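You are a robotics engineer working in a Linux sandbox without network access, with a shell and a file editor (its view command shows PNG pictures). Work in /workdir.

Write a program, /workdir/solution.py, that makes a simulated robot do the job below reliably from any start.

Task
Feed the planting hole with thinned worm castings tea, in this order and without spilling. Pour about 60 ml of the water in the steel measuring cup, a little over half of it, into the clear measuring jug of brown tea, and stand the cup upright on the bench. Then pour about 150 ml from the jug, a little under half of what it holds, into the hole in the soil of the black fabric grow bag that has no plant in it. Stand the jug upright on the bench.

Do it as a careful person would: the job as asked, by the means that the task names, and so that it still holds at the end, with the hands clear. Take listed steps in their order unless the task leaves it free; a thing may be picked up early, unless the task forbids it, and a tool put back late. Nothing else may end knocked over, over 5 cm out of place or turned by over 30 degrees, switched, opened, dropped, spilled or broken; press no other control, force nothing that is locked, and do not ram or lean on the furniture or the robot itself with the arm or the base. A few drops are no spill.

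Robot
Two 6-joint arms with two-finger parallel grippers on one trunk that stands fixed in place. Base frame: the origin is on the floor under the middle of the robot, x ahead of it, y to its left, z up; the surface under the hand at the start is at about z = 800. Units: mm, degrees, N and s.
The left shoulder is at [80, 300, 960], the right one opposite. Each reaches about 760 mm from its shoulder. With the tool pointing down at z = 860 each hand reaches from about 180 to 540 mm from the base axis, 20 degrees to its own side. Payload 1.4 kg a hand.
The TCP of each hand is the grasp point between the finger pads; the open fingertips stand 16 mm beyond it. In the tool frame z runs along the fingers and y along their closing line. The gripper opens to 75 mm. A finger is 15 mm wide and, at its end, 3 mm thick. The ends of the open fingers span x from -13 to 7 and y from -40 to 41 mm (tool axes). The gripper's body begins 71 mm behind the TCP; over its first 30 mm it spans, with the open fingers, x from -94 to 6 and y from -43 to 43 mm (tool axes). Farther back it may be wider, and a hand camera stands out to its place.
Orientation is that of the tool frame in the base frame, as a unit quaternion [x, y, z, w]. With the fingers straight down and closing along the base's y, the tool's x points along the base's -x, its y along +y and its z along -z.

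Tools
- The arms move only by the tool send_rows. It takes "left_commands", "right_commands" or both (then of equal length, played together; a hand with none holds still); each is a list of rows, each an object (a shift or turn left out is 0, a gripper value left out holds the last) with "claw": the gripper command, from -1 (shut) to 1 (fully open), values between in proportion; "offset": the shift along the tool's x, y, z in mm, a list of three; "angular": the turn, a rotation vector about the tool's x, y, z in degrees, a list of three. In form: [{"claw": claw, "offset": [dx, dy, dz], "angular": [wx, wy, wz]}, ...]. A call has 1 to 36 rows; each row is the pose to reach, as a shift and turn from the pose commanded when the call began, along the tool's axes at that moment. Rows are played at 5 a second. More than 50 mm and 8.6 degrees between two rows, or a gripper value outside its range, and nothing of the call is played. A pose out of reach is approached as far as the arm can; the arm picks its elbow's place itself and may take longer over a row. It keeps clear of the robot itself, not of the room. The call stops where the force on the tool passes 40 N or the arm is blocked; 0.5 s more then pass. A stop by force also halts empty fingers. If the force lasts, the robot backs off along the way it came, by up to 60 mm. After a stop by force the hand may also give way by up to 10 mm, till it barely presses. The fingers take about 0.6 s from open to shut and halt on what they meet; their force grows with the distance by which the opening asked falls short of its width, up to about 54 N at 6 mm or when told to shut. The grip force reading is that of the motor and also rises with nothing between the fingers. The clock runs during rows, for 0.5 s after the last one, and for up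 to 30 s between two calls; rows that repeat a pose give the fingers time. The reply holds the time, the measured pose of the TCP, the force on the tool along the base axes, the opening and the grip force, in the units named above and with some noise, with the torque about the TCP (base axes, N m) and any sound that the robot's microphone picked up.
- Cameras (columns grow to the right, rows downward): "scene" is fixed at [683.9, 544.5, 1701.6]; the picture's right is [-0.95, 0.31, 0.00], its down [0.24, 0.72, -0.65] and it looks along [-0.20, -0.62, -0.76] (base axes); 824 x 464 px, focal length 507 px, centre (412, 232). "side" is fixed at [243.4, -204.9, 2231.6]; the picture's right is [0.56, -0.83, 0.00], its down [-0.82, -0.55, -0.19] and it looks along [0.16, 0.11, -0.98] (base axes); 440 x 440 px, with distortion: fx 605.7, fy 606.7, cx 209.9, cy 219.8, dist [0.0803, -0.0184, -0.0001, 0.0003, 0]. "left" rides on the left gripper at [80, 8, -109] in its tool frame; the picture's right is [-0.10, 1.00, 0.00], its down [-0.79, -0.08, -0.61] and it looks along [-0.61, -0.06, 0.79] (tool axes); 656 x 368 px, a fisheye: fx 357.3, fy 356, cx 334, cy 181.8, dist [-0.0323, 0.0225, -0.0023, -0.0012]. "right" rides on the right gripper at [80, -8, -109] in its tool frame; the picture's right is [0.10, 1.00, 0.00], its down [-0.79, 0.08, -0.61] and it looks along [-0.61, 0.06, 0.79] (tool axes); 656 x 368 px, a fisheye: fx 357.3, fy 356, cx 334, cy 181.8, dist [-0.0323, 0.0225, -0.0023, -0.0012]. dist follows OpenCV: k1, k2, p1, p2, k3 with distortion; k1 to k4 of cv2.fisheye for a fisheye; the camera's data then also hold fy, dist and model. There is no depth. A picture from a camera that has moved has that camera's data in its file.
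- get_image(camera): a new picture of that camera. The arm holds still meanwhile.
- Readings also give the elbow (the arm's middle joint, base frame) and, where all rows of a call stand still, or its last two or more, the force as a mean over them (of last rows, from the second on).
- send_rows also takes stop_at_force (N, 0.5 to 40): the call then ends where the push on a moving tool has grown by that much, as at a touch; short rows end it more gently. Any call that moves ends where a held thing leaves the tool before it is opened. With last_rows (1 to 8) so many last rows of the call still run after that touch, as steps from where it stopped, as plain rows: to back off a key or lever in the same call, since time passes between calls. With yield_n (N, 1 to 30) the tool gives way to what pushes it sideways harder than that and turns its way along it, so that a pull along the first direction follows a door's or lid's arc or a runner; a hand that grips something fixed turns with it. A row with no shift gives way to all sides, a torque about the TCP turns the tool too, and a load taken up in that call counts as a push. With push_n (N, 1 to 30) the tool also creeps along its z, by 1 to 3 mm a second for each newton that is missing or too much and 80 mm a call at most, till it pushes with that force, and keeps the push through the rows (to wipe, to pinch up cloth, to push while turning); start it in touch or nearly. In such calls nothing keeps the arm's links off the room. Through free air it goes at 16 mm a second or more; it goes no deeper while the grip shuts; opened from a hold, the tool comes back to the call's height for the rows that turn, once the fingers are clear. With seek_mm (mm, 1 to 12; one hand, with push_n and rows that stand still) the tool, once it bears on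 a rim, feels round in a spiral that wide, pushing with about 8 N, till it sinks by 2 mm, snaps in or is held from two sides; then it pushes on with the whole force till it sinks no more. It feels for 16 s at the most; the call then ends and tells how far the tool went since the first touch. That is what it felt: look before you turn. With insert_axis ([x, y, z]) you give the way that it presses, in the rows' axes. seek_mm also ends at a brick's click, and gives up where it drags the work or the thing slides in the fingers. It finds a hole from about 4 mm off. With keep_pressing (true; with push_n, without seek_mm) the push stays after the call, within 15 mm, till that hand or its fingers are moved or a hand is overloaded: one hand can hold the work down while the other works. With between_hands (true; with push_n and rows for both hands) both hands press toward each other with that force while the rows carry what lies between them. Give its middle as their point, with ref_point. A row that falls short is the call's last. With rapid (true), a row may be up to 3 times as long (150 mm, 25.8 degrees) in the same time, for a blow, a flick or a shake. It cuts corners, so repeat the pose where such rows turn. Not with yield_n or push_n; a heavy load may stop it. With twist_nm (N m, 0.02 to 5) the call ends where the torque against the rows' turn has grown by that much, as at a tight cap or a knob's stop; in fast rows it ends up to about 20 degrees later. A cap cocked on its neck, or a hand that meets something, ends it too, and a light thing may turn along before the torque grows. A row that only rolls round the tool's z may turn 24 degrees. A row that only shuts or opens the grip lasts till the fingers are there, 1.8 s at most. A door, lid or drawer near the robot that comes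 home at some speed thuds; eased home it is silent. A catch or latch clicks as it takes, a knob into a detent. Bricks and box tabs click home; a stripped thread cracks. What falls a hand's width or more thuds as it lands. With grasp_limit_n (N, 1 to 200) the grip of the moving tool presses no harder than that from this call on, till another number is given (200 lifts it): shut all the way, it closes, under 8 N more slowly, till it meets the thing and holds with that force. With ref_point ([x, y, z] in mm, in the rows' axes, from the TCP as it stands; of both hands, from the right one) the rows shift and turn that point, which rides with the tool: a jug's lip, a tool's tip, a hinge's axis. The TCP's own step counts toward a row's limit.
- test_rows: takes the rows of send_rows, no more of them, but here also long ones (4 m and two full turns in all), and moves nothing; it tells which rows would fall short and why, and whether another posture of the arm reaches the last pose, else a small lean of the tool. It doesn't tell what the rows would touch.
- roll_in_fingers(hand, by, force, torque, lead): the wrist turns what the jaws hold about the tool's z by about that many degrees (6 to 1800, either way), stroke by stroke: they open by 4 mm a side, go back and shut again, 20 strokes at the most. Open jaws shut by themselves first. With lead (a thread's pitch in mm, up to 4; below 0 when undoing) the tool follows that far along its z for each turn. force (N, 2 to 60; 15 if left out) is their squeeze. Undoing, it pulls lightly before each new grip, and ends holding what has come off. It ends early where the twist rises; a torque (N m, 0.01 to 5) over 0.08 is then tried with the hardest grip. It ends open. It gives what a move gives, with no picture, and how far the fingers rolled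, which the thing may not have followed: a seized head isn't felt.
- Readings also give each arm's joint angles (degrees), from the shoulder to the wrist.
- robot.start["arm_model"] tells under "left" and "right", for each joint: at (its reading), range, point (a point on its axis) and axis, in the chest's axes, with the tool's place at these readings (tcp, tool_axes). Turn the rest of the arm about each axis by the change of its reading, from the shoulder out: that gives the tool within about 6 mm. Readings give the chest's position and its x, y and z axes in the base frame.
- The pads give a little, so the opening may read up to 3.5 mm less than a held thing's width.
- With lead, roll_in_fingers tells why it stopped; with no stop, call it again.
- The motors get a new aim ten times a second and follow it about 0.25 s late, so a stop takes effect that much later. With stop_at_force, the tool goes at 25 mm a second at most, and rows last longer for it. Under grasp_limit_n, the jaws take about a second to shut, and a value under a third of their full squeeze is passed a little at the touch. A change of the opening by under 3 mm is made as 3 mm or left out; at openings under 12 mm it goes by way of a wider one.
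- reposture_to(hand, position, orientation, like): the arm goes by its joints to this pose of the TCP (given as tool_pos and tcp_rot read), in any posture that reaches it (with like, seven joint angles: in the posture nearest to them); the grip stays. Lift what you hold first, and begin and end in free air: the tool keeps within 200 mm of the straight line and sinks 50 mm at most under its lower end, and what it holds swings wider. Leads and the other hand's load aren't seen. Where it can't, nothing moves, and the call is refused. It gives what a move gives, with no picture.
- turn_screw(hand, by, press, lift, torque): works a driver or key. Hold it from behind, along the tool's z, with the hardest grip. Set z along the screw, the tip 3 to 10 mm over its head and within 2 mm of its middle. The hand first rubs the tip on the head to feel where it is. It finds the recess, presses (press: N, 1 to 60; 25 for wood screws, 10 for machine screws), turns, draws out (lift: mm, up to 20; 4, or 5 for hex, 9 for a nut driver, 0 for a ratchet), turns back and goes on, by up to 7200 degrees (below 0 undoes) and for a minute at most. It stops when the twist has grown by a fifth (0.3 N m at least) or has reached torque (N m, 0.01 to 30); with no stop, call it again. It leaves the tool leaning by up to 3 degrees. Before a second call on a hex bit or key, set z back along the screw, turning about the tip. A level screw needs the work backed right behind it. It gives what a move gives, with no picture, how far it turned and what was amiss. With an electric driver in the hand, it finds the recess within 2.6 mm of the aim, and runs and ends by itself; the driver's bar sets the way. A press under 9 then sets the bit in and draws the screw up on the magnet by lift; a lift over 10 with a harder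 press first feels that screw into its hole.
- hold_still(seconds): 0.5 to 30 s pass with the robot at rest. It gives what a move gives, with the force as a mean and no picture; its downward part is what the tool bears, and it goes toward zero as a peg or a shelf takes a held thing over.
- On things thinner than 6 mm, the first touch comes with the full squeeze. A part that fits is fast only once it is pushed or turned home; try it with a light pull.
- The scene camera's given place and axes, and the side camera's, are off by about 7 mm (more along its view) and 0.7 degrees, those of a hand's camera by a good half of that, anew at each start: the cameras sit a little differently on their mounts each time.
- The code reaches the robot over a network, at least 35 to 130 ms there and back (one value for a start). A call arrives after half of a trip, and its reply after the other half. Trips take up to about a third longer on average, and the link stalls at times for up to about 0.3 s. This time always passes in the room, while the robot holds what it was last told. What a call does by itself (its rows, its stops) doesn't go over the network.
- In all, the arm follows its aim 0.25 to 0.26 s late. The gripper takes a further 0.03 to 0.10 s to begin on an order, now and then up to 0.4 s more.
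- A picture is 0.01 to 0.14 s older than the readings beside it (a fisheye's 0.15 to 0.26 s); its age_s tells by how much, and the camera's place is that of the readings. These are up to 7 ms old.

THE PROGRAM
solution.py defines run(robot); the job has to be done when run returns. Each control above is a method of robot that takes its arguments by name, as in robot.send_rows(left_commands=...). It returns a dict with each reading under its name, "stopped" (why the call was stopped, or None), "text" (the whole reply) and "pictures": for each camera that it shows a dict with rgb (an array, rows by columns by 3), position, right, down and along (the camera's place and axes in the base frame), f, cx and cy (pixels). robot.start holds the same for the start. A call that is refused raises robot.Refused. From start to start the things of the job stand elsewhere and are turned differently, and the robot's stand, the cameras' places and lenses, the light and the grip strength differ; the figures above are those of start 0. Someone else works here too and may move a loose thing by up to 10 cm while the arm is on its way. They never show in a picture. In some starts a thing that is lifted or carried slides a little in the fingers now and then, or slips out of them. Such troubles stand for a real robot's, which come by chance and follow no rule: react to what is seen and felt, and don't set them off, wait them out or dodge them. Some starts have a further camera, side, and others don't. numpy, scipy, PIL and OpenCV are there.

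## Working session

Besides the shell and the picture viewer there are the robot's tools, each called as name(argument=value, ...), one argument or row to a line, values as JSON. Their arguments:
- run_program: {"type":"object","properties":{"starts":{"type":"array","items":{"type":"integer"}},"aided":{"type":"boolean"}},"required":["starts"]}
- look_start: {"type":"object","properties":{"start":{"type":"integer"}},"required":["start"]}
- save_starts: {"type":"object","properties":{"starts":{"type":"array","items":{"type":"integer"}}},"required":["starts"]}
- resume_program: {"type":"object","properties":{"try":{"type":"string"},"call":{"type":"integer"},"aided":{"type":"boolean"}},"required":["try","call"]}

Start 0 reads:
time: 0.0
left_tool_pos: [305.6, 297.7, 884.7]
left_tcp_rot: [0.005, 1.0, -0.004, 0.0]
left_force: [-0.5, -0.4, 0.0]
left_moment: [-0.01, -0.02, 0.0]
left_opening: 75.0
left_grip_force: 0.0
left_joint angles: [0.3, 7.9, 0.0, 118.3, 53.7, 89.5, -0.3]
left_elbow: [115.8, 299.9, 1221.1]
right_tool_pos: [393.8, -300.9, 884.4]
right_tcp_rot: [0.001, 1.0, 0.003, -0.007]
right_force: [-1.3, 0.9, 0.1]
right_moment: [0.0, -0.03, 0.0]
right_opening: 75.0
right_grip_force: 0.0
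right_joint angles: [-0.3, 26.8, 0.0, 93.4, 60.5, 89.6, -0.2]
right_elbow: [199.1, -300.9, 1196.1]
chest position: [-0.0, 0.1, 960.0]
chest axes: [[1.0, 0.0, 0.0], [0.0, 1.0, 0.0], [0.0, 0.0, 1.0]]
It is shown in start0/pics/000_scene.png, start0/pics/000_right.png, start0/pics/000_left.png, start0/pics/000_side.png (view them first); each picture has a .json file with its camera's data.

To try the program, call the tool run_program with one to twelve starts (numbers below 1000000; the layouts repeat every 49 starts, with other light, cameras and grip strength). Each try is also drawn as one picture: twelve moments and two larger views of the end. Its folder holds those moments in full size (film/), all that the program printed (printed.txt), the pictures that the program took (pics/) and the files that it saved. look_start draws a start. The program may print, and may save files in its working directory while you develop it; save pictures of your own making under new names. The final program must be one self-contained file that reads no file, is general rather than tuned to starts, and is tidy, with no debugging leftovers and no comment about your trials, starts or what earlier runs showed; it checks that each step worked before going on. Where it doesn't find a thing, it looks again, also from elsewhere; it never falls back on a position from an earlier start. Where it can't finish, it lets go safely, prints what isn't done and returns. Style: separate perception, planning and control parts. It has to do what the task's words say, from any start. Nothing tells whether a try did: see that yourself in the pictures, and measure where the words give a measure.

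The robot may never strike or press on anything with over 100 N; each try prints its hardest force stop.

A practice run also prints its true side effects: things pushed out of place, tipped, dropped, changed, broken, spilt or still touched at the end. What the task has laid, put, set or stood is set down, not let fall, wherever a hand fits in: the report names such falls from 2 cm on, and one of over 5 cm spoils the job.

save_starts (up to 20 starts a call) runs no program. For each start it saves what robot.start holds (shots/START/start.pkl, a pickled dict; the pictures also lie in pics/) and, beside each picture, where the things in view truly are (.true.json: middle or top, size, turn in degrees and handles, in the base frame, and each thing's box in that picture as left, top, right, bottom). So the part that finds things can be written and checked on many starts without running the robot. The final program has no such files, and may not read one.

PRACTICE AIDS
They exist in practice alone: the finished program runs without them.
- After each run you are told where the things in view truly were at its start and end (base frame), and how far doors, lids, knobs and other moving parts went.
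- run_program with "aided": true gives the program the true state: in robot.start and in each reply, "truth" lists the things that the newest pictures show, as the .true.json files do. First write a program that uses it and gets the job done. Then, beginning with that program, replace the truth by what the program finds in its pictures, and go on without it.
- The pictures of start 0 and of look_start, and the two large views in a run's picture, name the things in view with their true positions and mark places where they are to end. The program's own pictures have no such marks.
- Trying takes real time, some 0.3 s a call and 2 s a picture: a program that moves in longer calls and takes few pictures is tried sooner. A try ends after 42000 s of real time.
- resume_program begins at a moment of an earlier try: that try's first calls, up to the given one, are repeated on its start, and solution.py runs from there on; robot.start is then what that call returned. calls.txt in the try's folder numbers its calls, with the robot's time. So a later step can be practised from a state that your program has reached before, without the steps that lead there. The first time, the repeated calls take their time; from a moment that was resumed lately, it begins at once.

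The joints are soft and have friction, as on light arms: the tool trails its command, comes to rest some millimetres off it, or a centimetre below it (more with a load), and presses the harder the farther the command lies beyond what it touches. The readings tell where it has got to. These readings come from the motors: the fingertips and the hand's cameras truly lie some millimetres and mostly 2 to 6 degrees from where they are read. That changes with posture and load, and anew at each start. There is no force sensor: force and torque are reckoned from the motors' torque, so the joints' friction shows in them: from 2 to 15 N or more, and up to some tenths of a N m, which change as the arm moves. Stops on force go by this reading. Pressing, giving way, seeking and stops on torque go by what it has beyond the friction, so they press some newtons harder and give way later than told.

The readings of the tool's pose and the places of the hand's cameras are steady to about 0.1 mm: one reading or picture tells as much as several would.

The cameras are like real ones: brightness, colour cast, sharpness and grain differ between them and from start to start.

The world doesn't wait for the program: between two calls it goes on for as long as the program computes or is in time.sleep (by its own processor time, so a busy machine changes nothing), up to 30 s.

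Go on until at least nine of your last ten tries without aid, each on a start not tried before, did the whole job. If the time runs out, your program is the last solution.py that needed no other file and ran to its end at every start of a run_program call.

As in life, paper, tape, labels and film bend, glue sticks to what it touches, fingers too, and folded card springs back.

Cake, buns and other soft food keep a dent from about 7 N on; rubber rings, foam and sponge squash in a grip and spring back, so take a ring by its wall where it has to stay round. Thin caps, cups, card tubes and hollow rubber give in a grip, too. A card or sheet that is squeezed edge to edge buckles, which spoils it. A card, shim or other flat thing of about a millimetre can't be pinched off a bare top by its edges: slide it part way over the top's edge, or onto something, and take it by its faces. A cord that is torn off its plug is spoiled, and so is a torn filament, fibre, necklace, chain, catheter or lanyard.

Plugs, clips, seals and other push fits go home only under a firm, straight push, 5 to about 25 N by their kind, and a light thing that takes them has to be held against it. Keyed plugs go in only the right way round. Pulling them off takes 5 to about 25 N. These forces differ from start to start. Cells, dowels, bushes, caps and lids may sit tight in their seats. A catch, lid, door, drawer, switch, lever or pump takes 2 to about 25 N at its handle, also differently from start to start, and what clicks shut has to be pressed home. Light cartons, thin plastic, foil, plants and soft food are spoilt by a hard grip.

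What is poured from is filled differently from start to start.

```bash
cd /workdir; ls -laR . | head -50; for f in start0/pics/*.json; do echo $f; cat $f; echo; done; nproc; free -g; python3 -c "import cv2, scipy, numpy; print(cv2.__version__, scipy.__version__, numpy.__version__)"; pip list 2>/dev/null
```

```text
.:
total 16
drwxr-xr-x  4 agent agent 4096 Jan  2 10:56 .
drwxr-xr-x 22 root  root  4096 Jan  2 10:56 ..
drwxr-xr-x  2 agent agent 4096 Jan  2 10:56 pics
drwxr-xr-x  3 agent agent 4096 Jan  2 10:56 start0

./pics:
total 8
drwxr-xr-x 2 agent agent 4096 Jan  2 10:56 .
drwxr-xr-x 4 agent agent 4096 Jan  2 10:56 ..

./start0:
total 12
drwxr-xr-x 3 agent agent 4096 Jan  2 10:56 .
drwxr-xr-x 4 agent agent 4096 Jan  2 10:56 ..
drwxr-xr-x 2 agent agent 4096 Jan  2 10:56 pics

./start0/pics:
total 1532
drwxr-xr-x 2 agent agent   4096 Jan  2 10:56 .
drwxr-xr-x 3 agent agent   4096 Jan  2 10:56 ..
-rw-r--r-- 1 agent agent    274 Jan  1  1970 000_left.json
-rw-r--r-- 1 agent agent 266629 Jan  1  1970 000_left.png
-rw-r--r-- 1 agent agent    274 Jan  1  1970 000_right.json
-rw-r--r-- 1 agent agent 333000 Jan  1  1970 000_right.png
-rw-r--r-- 1 agent agent    192 Jan  1  1970 000_scene.json
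-rw-r--r-- 1 agent agent 630742 Jan  1  1970 000_scene.png
-rw-r--r-- 1 agent agent    275 Jan  1  1970 000_side.json
-rw-r--r-- 1 agent agent 306488 Jan  1  1970 000_side.png
start0/pics/000_left.json
{"position": [224.5, 306.7, 994.2], "right": [0.1068, 0.9943, -0.0084], "down": [0.7857, -0.0791, 0.6136], "along": [0.6094, -0.0721, -0.7896], "f": 357.3, "cx": 334.0, "cy": 181.8, "fy": 356.0, "dist": [-0.0323, 0.0225, -0.0023, -0.0012], "model": "fisheye", "age_s": 0.16}
start0/pics/000_right.json
{"position": [315.9, -308.3, 994.5], "right": [-0.0969, 0.9952, 0.0098], "down": [0.7955, 0.0715, 0.6017], "along": [0.5982, 0.0661, -0.7987], "f": 357.3, "cx": 334.0, "cy": 181.8, "fy": 356.0, "dist": [-0.0323, 0.0225, -0.0023, -0.0012], "model": "fisheye", "age_s": 0.231}
start0/pics/000_scene.json
{"position": [683.9, 544.5, 1701.6], "right": [-0.9493, 0.3144, 0.0], "down": [0.239, 0.7215, -0.6499], "along": [-0.2043, -0.617, -0.76], "f": 506.9, "cx": 412.0, "cy": 232.0, "age_s": 0.075}
start0/pics/000_side.json
{"position": [243.4, -204.9, 2231.6], "right": [0.5564, -0.8309, 0.0], "down": [-0.8151, -0.5458, -0.1942], "along": [0.1614, 0.1081, -0.981], "f": 605.7, "cx": 209.9, "cy": 219.8, "fy": 606.7, "dist": [0.0803, -0.0184, -0.0001, 0.0003, 0], "model": "radial", "age_s": 0.067}
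2
               total        used        free      shared  buff/cache   available
Mem:               3           0           3           0           0           3
Swap:              0           0           0
4.12.0 1.16.1 2.3.5
```

View /workdir/start0/pics/000_scene.png

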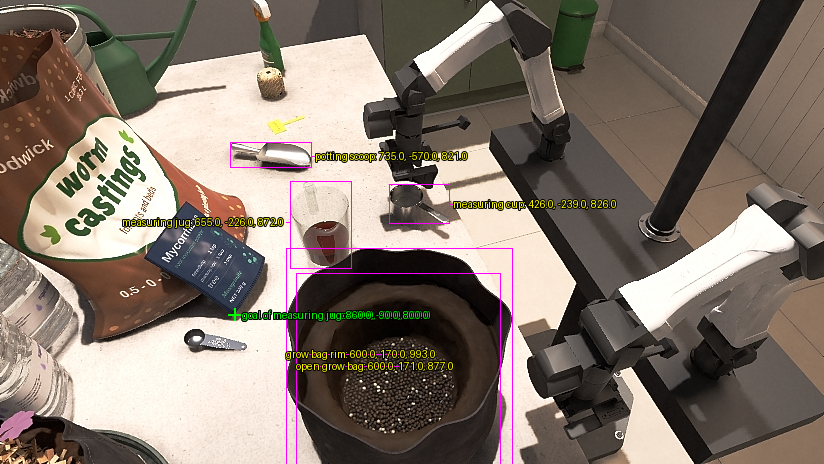

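View /workdir/start0/pics/000_right.png

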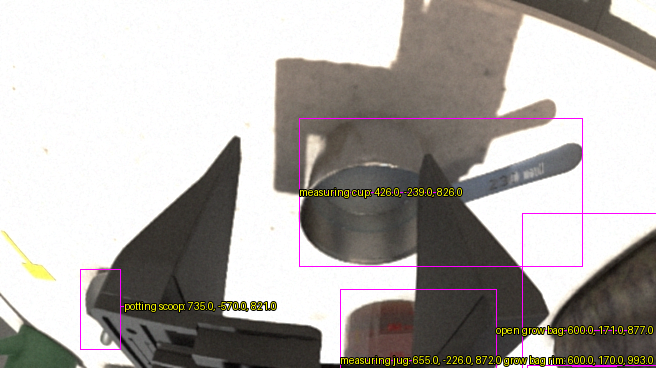

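View /workdir/start0/pics/000_left.png

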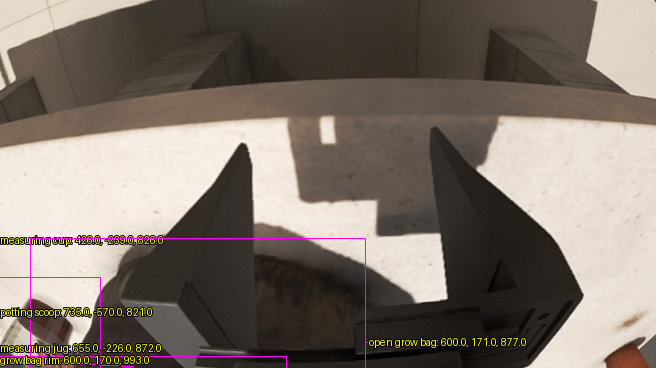

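View /workdir/start0/pics/000_side.png

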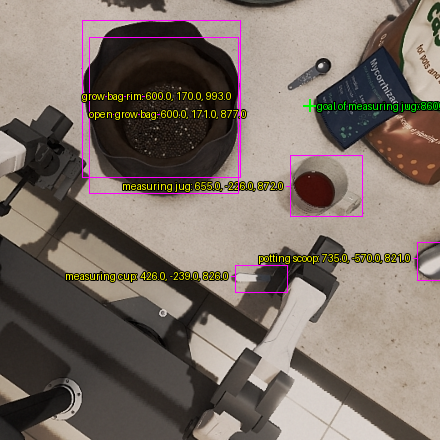

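save_starts(
  starts=[0,1,2,3,4,5,6,7,8,9,10,11,12,13,14,15,16,17,18,19],
)

```text
shots/0: start.pkl, pics/000_scene.true.json, pics/000_right.true.json, pics/000_left.true.json, pics/000_side.true.json
shots/1: start.pkl, pics/000_scene.true.json, pics/000_right.true.json, pics/000_left.true.json, pics/000_side.true.json
shots/2: start.pkl, pics/000_scene.true.json, pics/000_right.true.json, pics/000_left.true.json, pics/000_side.true.json
shots/3: start.pkl, pics/000_scene.true.json, pics/000_right.true.json, pics/000_left.true.json, pics/000_side.true.json
shots/4: start.pkl, pics/000_scene.true.json, pics/000_right.true.json, pics/000_left.true.json, pics/000_side.true.json
shots/5: start.pkl, pics/000_scene.true.json, pics/000_right.true.json, pics/000_left.true.json, pics/000_side.true.json
shots/6: start.pkl, pics/000_scene.true.json, pics/000_right.true.json, pics/000_left.true.json, pics/000_side.true.json
shots/7: start.pkl, pics/000_scene.true.json, pics/000_right.true.json, pics/000_left.true.json, pics/000_side.true.json
shots/8: start.pkl, pics/000_scene.true.json, pics/000_right.true.json, pics/000_left.true.json, pics/000_side.true.json
shots/9: start.pkl, pics/000_scene.true.json, pics/000_right.true.json, pics/000_left.true.json, pics/000_side.true.json
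shots/10: start.pkl, pics/000_scene.true.json, pics/000_right.true.json, pics/000_left.true.json, pics/000_side.true.json
shots/11: start.pkl, pics/000_scene.true.json, pics/000_right.true.json, pics/000_left.true.json, pics/000_side.true.json
shots/12: start.pkl, pics/000_scene.true.json, pics/000_right.true.json, pics/000_left.true.json, pics/000_side.true.json
shots/13: start.pkl, pics/000_scene.true.json, pics/000_right.true.json, pics/000_left.true.json, pics/000_side.true.json
shots/14: start.pkl, pics/000_scene.true.json, pics/000_right.true.json, pics/000_left.true.json, pics/000_side.true.json
shots/15: start.pkl, pics/000_scene.true.json, pics/000_right.true.json, pics/000_left.true.json, pics/000_side.true.json
shots/16: start.pkl, pics/000_scene.true.json, pics/000_right.true.json, pics/000_left.true.json, pics/000_side.true.json
shots/17: start.pkl, pics/000_scene.true.json, pics/000_right.true.json, pics/000_left.true.json, pics/000_side.true.json
shots/18: start.pkl, pics/000_scene.true.json, pics/000_right.true.json, pics/000_left.true.json, pics/000_side.true.json
shots/19: start.pkl, pics/000_scene.true.json, pics/000_right.true.json, pics/000_left.true.json, pics/000_side.true.json
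```

save_starts(
  starts=[20,21,22,23,24,25,26,27,28,29,30,31,32,33,34,35,36,37,38,39],
)

```text
shots/20: start.pkl, pics/000_scene.true.json, pics/000_right.true.json, pics/000_left.true.json, pics/000_side.true.json
shots/21: start.pkl, pics/000_scene.true.json, pics/000_right.true.json, pics/000_left.true.json, pics/000_side.true.json
shots/22: start.pkl, pics/000_scene.true.json, pics/000_right.true.json, pics/000_left.true.json, pics/000_side.true.json
shots/23: start.pkl, pics/000_scene.true.json, pics/000_right.true.json, pics/000_left.true.json, pics/000_side.true.json
shots/24: start.pkl, pics/000_scene.true.json, pics/000_right.true.json, pics/000_left.true.json, pics/000_side.true.json
shots/25: start.pkl, pics/000_scene.true.json, pics/000_right.true.json, pics/000_left.true.json, pics/000_side.true.json
shots/26: start.pkl, pics/000_scene.true.json, pics/000_right.true.json, pics/000_left.true.json, pics/000_side.true.json
shots/27: start.pkl, pics/000_scene.true.json, pics/000_right.true.json, pics/000_left.true.json, pics/000_side.true.json
shots/28: start.pkl, pics/000_scene.true.json, pics/000_right.true.json, pics/000_left.true.json, pics/000_side.true.json
shots/29: start.pkl, pics/000_scene.true.json, pics/000_right.true.json, pics/000_left.true.json, pics/000_side.true.json
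shots/30: start.pkl, pics/000_scene.true.json, pics/000_right.true.json, pics/000_left.true.json, pics/000_side.true.json
shots/31: start.pkl, pics/000_scene.true.json, pics/000_right.true.json, pics/000_left.true.json, pics/000_side.true.json
shots/32: start.pkl, pics/000_scene.true.json, pics/000_right.true.json, pics/000_left.true.json, pics/000_side.true.json
shots/33: start.pkl, pics/000_scene.true.json, pics/000_right.true.json, pics/000_left.true.json, pics/000_side.true.json
shots/34: start.pkl, pics/000_scene.true.json, pics/000_right.true.json, pics/000_left.true.json, pics/000_side.true.json
shots/35: start.pkl, pics/000_scene.true.json, pics/000_right.true.json, pics/000_left.true.json, pics/000_side.true.json
shots/36: start.pkl, pics/000_scene.true.json, pics/000_right.true.json, pics/000_left.true.json, pics/000_side.true.json
shots/37: start.pkl, pics/000_scene.true.json, pics/000_right.true.json, pics/000_left.true.json, pics/000_side.true.json
shots/38: start.pkl, pics/000_scene.true.json, pics/000_right.true.json, pics/000_left.true.json, pics/000_side.true.json
shots/39: start.pkl, pics/000_scene.true.json, pics/000_right.true.json, pics/000_left.true.json, pics/000_side.true.json
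```

```bash
cd /workdir; ls shots/0 shots/0/pics; for f in shots/0/pics/*.true.json; do echo $f; cat $f; echo; done; python3 -c "
import pickle
d=pickle.load(open('shots/0/start.pkl','rb'))
for k,v in d.items():
    if k=='pictures':
        for c,p in v.items(): print(c,{kk:(vv if kk!='rgb' else vv.shape) for kk,vv in p.items()})
    else: print(k,repr(v))
"
```

```text
shots/0:
pics
start.pkl

shots/0/pics:
000_left.json
000_left.png
000_left.true.json
000_right.json
000_right.png
000_right.true.json
000_scene.json
000_scene.png
000_scene.true.json
000_side.json
000_side.png
000_side.true.json
shots/0/pics/000_left.true.json
{"time_s": 0.0, "things": [{"name": "measuring cup", "centre": [426.0, -239.0, 826.0], "size": [165.0, 78.0, 52.0], "yaw": 121.0, "tilt": 0, "foot_top_z": [800.0, 852.0], "handles": [[401.0, -197.0, 850.0]], "box": [-66, 208, -18, 276]}, {"name": "measuring jug", "centre": [655.0, -226.0, 872.0], "size": [173.0, 120.0, 145.0], "yaw": -83.0, "tilt": 0, "foot_top_z": [800.0, 945.0], "handles": [[664.0, -305.0, 880.0]], "box": [-32, 277, 100, 422]}, {"name": "potting bench", "top": [860.0, -90.0, 800.0], "size": [2040.0, 1020.0], "yaw": -90.0}, {"name": "open grow bag", "centre": [600.0, 171.0, 877.0], "size": [334.0, 335.0, 153.0], "yaw": -90.0, "tilt": 0, "foot_top_z": [800.0, 954.0], "box": [30, 238, 365, 451]}, {"name": "grow bag rim", "centre": [600.0, 170.0, 993.0], "corners": [[762.0, 210.0, 1035.0], [580.0, 331.0, 949.0], [426.0, 191.0, 1037.0], [620.0, 3.0, 1034.0]], "top_z": 1046.0, "box": [-19, 356, 286, 571]}, {"name": "potting scoop", "centre": [735.0, -570.0, 821.0], "size": [219.0, 75.0, 41.0], "yaw": -28.0, "tilt": 0, "foot_top_z": [800.0, 841.0], "handles": [[793.0, -600.0, 825.0]], "box": [-42, 281, -3, 338]}]}
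shots/0/pics/000_right.true.json
{"time_s": 0.0, "things": [{"name": "measuring cup", "centre": [426.0, -239.0, 826.0], "size": [165.0, 78.0, 52.0], "yaw": 121.0, "tilt": 0, "foot_top_z": [800.0, 852.0], "handles": [[401.0, -197.0, 850.0]], "box": [299, 118, 582, 266]}, {"name": "measuring jug", "centre": [655.0, -226.0, 872.0], "size": [173.0, 120.0, 145.0], "yaw": -83.0, "tilt": 0, "foot_top_z": [800.0, 945.0], "handles": [[664.0, -305.0, 880.0]], "box": [340, 289, 496, 456]}, {"name": "potting bench", "top": [860.0, -90.0, 800.0], "size": [2040.0, 1020.0], "yaw": -90.0}, {"name": "open grow bag", "centre": [600.0, 171.0, 877.0], "size": [334.0, 335.0, 153.0], "yaw": -90.0, "tilt": 0, "foot_top_z": [800.0, 954.0], "box": [522, 213, 733, 452]}, {"name": "grow bag rim", "centre": [600.0, 170.0, 993.0], "corners": [[762.0, 210.0, 1035.0], [580.0, 331.0, 949.0], [426.0, 191.0, 1037.0], [620.0, 3.0, 1034.0]], "top_z": 1046.0, "box": [527, 365, 706, 533]}, {"name": "potting scoop", "centre": [735.0, -570.0, 821.0], "size": [219.0, 75.0, 41.0], "yaw": -28.0, "tilt": 0, "foot_top_z": [800.0, 841.0], "handles": [[793.0, -600.0, 825.0]], "box": [80, 269, 120, 349]}]}
shots/0/pics/000_scene.true.json
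{"time_s": 0.0, "things": [{"name": "measuring cup", "centre": [426.0, -239.0, 826.0], "size": [165.0, 78.0, 52.0], "yaw": 121.0, "tilt": 0, "foot_top_z": [800.0, 852.0], "handles": [[401.0, -197.0, 850.0]], "box": [389, 184, 449, 223]}, {"name": "measuring jug", "centre": [655.0, -226.0, 872.0], "size": [173.0, 120.0, 145.0], "yaw": -83.0, "tilt": 0, "foot_top_z": [800.0, 945.0], "handles": [[664.0, -305.0, 880.0]], "box": [290, 181, 351, 268]}, {"name": "potting bench", "top": [860.0, -90.0, 800.0], "size": [2040.0, 1020.0], "yaw": -90.0}, {"name": "open grow bag", "centre": [600.0, 171.0, 877.0], "size": [334.0, 335.0, 153.0], "yaw": -90.0, "tilt": 0, "foot_top_z": [800.0, 954.0], "box": [296, 273, 500, 464]}, {"name": "grow bag rim", "centre": [600.0, 170.0, 993.0], "corners": [[762.0, 210.0, 1035.0], [580.0, 331.0, 949.0], [426.0, 191.0, 1037.0], [620.0, 3.0, 1034.0]], "top_z": 1046.0, "box": [286, 248, 512, 464]}, {"name": "potting scoop", "centre": [735.0, -570.0, 821.0], "size": [219.0, 75.0, 41.0], "yaw": -28.0, "tilt": 0, "foot_top_z": [800.0, 841.0], "handles": [[793.0, -600.0, 825.0]], "box": [230, 142, 311, 167]}]}
shots/0/pics/000_side.true.json
{"time_s": 0.0, "things": [{"name": "measuring cup", "centre": [426.0, -239.0, 826.0], "size": [165.0, 78.0, 52.0], "yaw": 121.0, "tilt": 0, "foot_top_z": [800.0, 852.0], "handles": [[401.0, -197.0, 850.0]], "box": [235, 265, 287, 292]}, {"name": "measuring jug", "centre": [655.0, -226.0, 872.0], "size": [173.0, 120.0, 145.0], "yaw": -83.0, "tilt": 0, "foot_top_z": [800.0, 945.0], "handles": [[664.0, -305.0, 880.0]], "box": [290, 155, 362, 216]}, {"name": "potting bench", "top": [860.0, -90.0, 800.0], "size": [2040.0, 1020.0], "yaw": -90.0}, {"name": "open grow bag", "centre": [600.0, 171.0, 877.0], "size": [334.0,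 335.0, 153.0], "yaw": -90.0, "tilt": 0, "foot_top_z": [800.0, 954.0], "box": [89, 37, 238, 193]}, {"name": "grow bag rim", "centre": [600.0, 170.0, 993.0], "corners": [[762.0, 210.0, 1035.0], [580.0, 331.0, 949.0], [426.0, 191.0, 1037.0], [620.0, 3.0, 1034.0]], "top_z": 1046.0, "box": [82, 20, 240, 177]}, {"name": "potting scoop", "centre": [735.0, -570.0, 821.0], "size": [219.0, 75.0, 41.0], "yaw": -28.0, "tilt": 0, "foot_top_z": [800.0, 841.0], "handles": [[793.0, -600.0, 825.0]], "box": [417, 242, 442, 280]}]}
stopped None
text 'time: 0.0\nleft_tool_pos: [305.6, 297.7, 884.7]\nleft_tcp_rot: [0.005, 1.0, -0.004, 0.0]\nleft_force: [-0.5, -0.4, 0.0]\nleft_moment: [-0.01, -0.02, 0.0]\nleft_opening: 75.0\nleft_grip_force: 0.0\nleft_joint angles: [0.3, 7.9, 0.0, 118.3, 53.7, 89.5, -0.3]\nleft_elbow: [115.8, 299.9, 1221.1]\nright_tool_pos: [393.8, -300.9, 884.4]\nright_tcp_rot: [0.001, 1.0, 0.003, -0.007]\nright_force: [-1.3, 0.9, 0.1]\nright_moment: [0.0, -0.03, 0.0]\nright_opening: 75.0\nright_grip_force: 0.0\nright_joint angles: [-0.3, 26.8, 0.0, 93.4, 60.5, 89.6, -0.2]\nright_elbow: [199.1, -300.9, 1196.1]\nchest position: [-0.0, 0.1, 960.0]\nchest axes: [[1.0, 0.0, 0.0], [0.0, 1.0, 0.0], [0.0, 0.0, 1.0]]'
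time 0.0
left_tool_pos [305.6, 297.7, 884.7]
left_tcp_rot [0.005, 1.0, -0.004, 0.0]
left_force [-0.5, -0.4, 0.0]
left_moment [-0.01, -0.02, 0.0]
left_opening 75.0
left_grip_force 0.0
left_joint angles [0.3, 7.9, 0.0, 118.3, 53.7, 89.5, -0.3]
left_elbow [115.8, 299.9, 1221.1]
right_tool_pos [393.8, -300.9, 884.4]
right_tcp_rot [0.001, 1.0, 0.003, -0.007]
right_force [-1.3, 0.9, 0.1]
right_moment [0.0, -0.03, 0.0]
right_opening 75.0
right_grip_force 0.0
right_joint angles [-0.3, 26.8, 0.0, 93.4, 60.5, 89.6, -0.2]
right_elbow [199.1, -300.9, 1196.1]
chest position [-0.0, 0.1, 960.0]
chest axes [[1.0, 0.0, 0.0], [0.0, 1.0, 0.0], [0.0, 0.0, 1.0]]
scene {'position': array([ 683.9,  544.5, 1701.6]), 'right': array([-0.9493,  0.3144,  0.    ]), 'down': array([ 0.239 ,  0.7215, -0.6499]), 'along': array([-0.2043, -0.617 , -0.76  ]), 'f': 506.9, 'cx': 412.0, 'cy': 232.0, 'age_s': 0.075, 'rgb': (464, 824, 3)}
right {'position': array([ 315.9, -308.3,  994.5]), 'right': array([-0.0969,  0.9952,  0.0098]), 'down': array([0.7955, 0.0715, 0.6017]), 'along': array([ 0.5982,  0.0661, -0.7987]), 'f': 357.3, 'cx': 334.0, 'cy': 181.8, 'fy': 356.0, 'dist': array([-0.0323,  0.0225, -0.0023, -0.0012]), 'model': 'fisheye', 'age_s': 0.231, 'rgb': (368, 656, 3)}
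left {'position': array([224.5, 306.7, 994.2]), 'right': array([ 0.1068,  0.9943, -0.0084]), 'down': array([ 0.7857, -0.0791,  0.6136]), 'along': array([ 0.6094, -0.0721, -0.7896]), 'f': 357.3, 'cx': 334.0, 'cy': 181.8, 'fy': 356.0, 'dist': array([-0.0323,  0.0225, -0.0023, -0.0012]), 'model': 'fisheye', 'age_s': 0.16, 'rgb': (368, 656, 3)}
side {'position': array([ 243.4, -204.9, 2231.6]), 'right': array([ 0.5564, -0.8309,  0.    ]), 'down': array([-0.8151, -0.5458, -0.1942]), 'along': array([ 0.1614,  0.1081, -0.981 ]), 'f': 605.7, 'cx': 209.9, 'cy': 219.8, 'fy': 606.7, 'dist': array([ 0.0803, -0.0184, -0.0001,  0.0003,  0.    ]), 'model': 'radial', 'age_s': 0.067, 'rgb': (440, 440, 3)}
arm_model {'left': {'at': [0.25, 7.92, 0.0, 118.32, 53.71, 89.46, -0.3], 'range': [[-148.0, 173.0], [-88.0, 118.0], [0.0, 0.0], [2.0, 175.0], [-88.0, 88.0], [2.0, 178.0], [-118.0, 118.0]], 'point': [[60.0, 300.0, -40.9], [80.0, 299.9, 0.0], [80.0, 299.9, 0.0], [116.4, 299.7, 261.5], [349.4, 298.7, 165.0], [389.0, 298.6, 91.1], [349.5, 298.4, 55.7]], 'axis': [[0.0, 0.0, -1.0], [0.0044, 1.0, 0.0], [0.0, 0.0, 0.0], [0.0044, 1.0, 0.0], [0.0044, 1.0, 0.0], [1.0, -0.0044, 0.0008], [-0.0007, 0.0095, 1.0]], 'slides': [False, False, False, False, False, False, False], 'tcp': [305.6, 297.6, -75.3], 'tool_axes': [[-1.0, 0.0097, -0.0008], [0.0097, 0.9999, -0.0095], [0.0007, -0.0095, -1.0]]}, 'right': {'at': [-0.31, 26.82, 0.0, 93.42, 60.55, 89.59, -0.24], 'range': [[-148.0, 173.0], [-88.0, 118.0], [0.0, 0.0], [2.0, 175.0], [-88.0, 88.0], [2.0, 178.0], [-118.0, 118.0]], 'point': [[60.0, -300.0, -40.9], [80.0, -300.1, 0.0], [80.0, -300.1, 0.0], [199.1, -300.7, 235.6], [441.0, -302.0, 164.0], [479.5, -302.3, 89.5], [439.5, -301.8, 54.7]], 'axis': [[0.0, 0.0, 1.0], [0.0054, 1.0, 0.0], [0.0, 0.0, 0.0],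 [0.0054, 1.0, 0.0], [0.0054, 1.0, 0.0], [-0.9999, 0.0054, 0.0139], [-0.0138, 0.0072, -0.9999]], 'slides': [False, False, False, False, False, False, False], 'tcp': [393.7, -300.8, -75.6], 'tool_axes': [[-0.9999, 0.0012, 0.0138], [0.0013, 1.0, 0.0072], [-0.0138, 0.0072, -0.9999]]}}
```

save_starts(
  starts=[40,41,42,43,44,45,46,47,48,49,50,51,52,53,54,55,56,57,58,59],
)

```text
shots/40: start.pkl, pics/000_scene.true.json, pics/000_right.true.json, pics/000_left.true.json, pics/000_side.true.json
shots/41: start.pkl, pics/000_scene.true.json, pics/000_right.true.json, pics/000_left.true.json, pics/000_side.true.json
shots/42: start.pkl, pics/000_scene.true.json, pics/000_right.true.json, pics/000_left.true.json, pics/000_side.true.json
shots/43: start.pkl, pics/000_scene.true.json, pics/000_right.true.json, pics/000_left.true.json, pics/000_side.true.json
shots/44: start.pkl, pics/000_scene.true.json, pics/000_right.true.json, pics/000_left.true.json, pics/000_side.true.json
shots/45: start.pkl, pics/000_scene.true.json, pics/000_right.true.json, pics/000_left.true.json, pics/000_side.true.json
shots/46: start.pkl, pics/000_scene.true.json, pics/000_right.true.json, pics/000_left.true.json, pics/000_side.true.json
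shots/47: start.pkl, pics/000_scene.true.json, pics/000_right.true.json, pics/000_left.true.json, pics/000_side.true.json
shots/48: start.pkl, pics/000_scene.true.json, pics/000_right.true.json, pics/000_left.true.json, pics/000_side.true.json
shots/49: start.pkl, pics/000_scene.true.json, pics/000_right.true.json, pics/000_left.true.json, pics/000_side.true.json
shots/50: start.pkl, pics/000_scene.true.json, pics/000_right.true.json, pics/000_left.true.json, pics/000_side.true.json
shots/51: start.pkl, pics/000_scene.true.json, pics/000_right.true.json, pics/000_left.true.json, pics/000_side.true.json
shots/52: start.pkl, pics/000_scene.true.json, pics/000_right.true.json, pics/000_left.true.json, pics/000_side.true.json
shots/53: start.pkl, pics/000_scene.true.json, pics/000_right.true.json, pics/000_left.true.json, pics/000_side.true.json
shots/54: start.pkl, pics/000_scene.true.json, pics/000_right.true.json, pics/000_left.true.json, pics/000_side.true.json
shots/55: start.pkl, pics/000_scene.true.json, pics/000_right.true.json, pics/000_left.true.json, pics/000_side.true.json
shots/56: start.pkl, pics/000_scene.true.json, pics/000_right.true.json, pics/000_left.true.json, pics/000_side.true.json
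shots/57: start.pkl, pics/000_scene.true.json, pics/000_right.true.json, pics/000_left.true.json, pics/000_side.true.json
shots/58: start.pkl, pics/000_scene.true.json, pics/000_right.true.json, pics/000_left.true.json, pics/000_side.true.json
shots/59: start.pkl, pics/000_scene.true.json, pics/000_right.true.json, pics/000_left.true.json, pics/000_side.true.json
```

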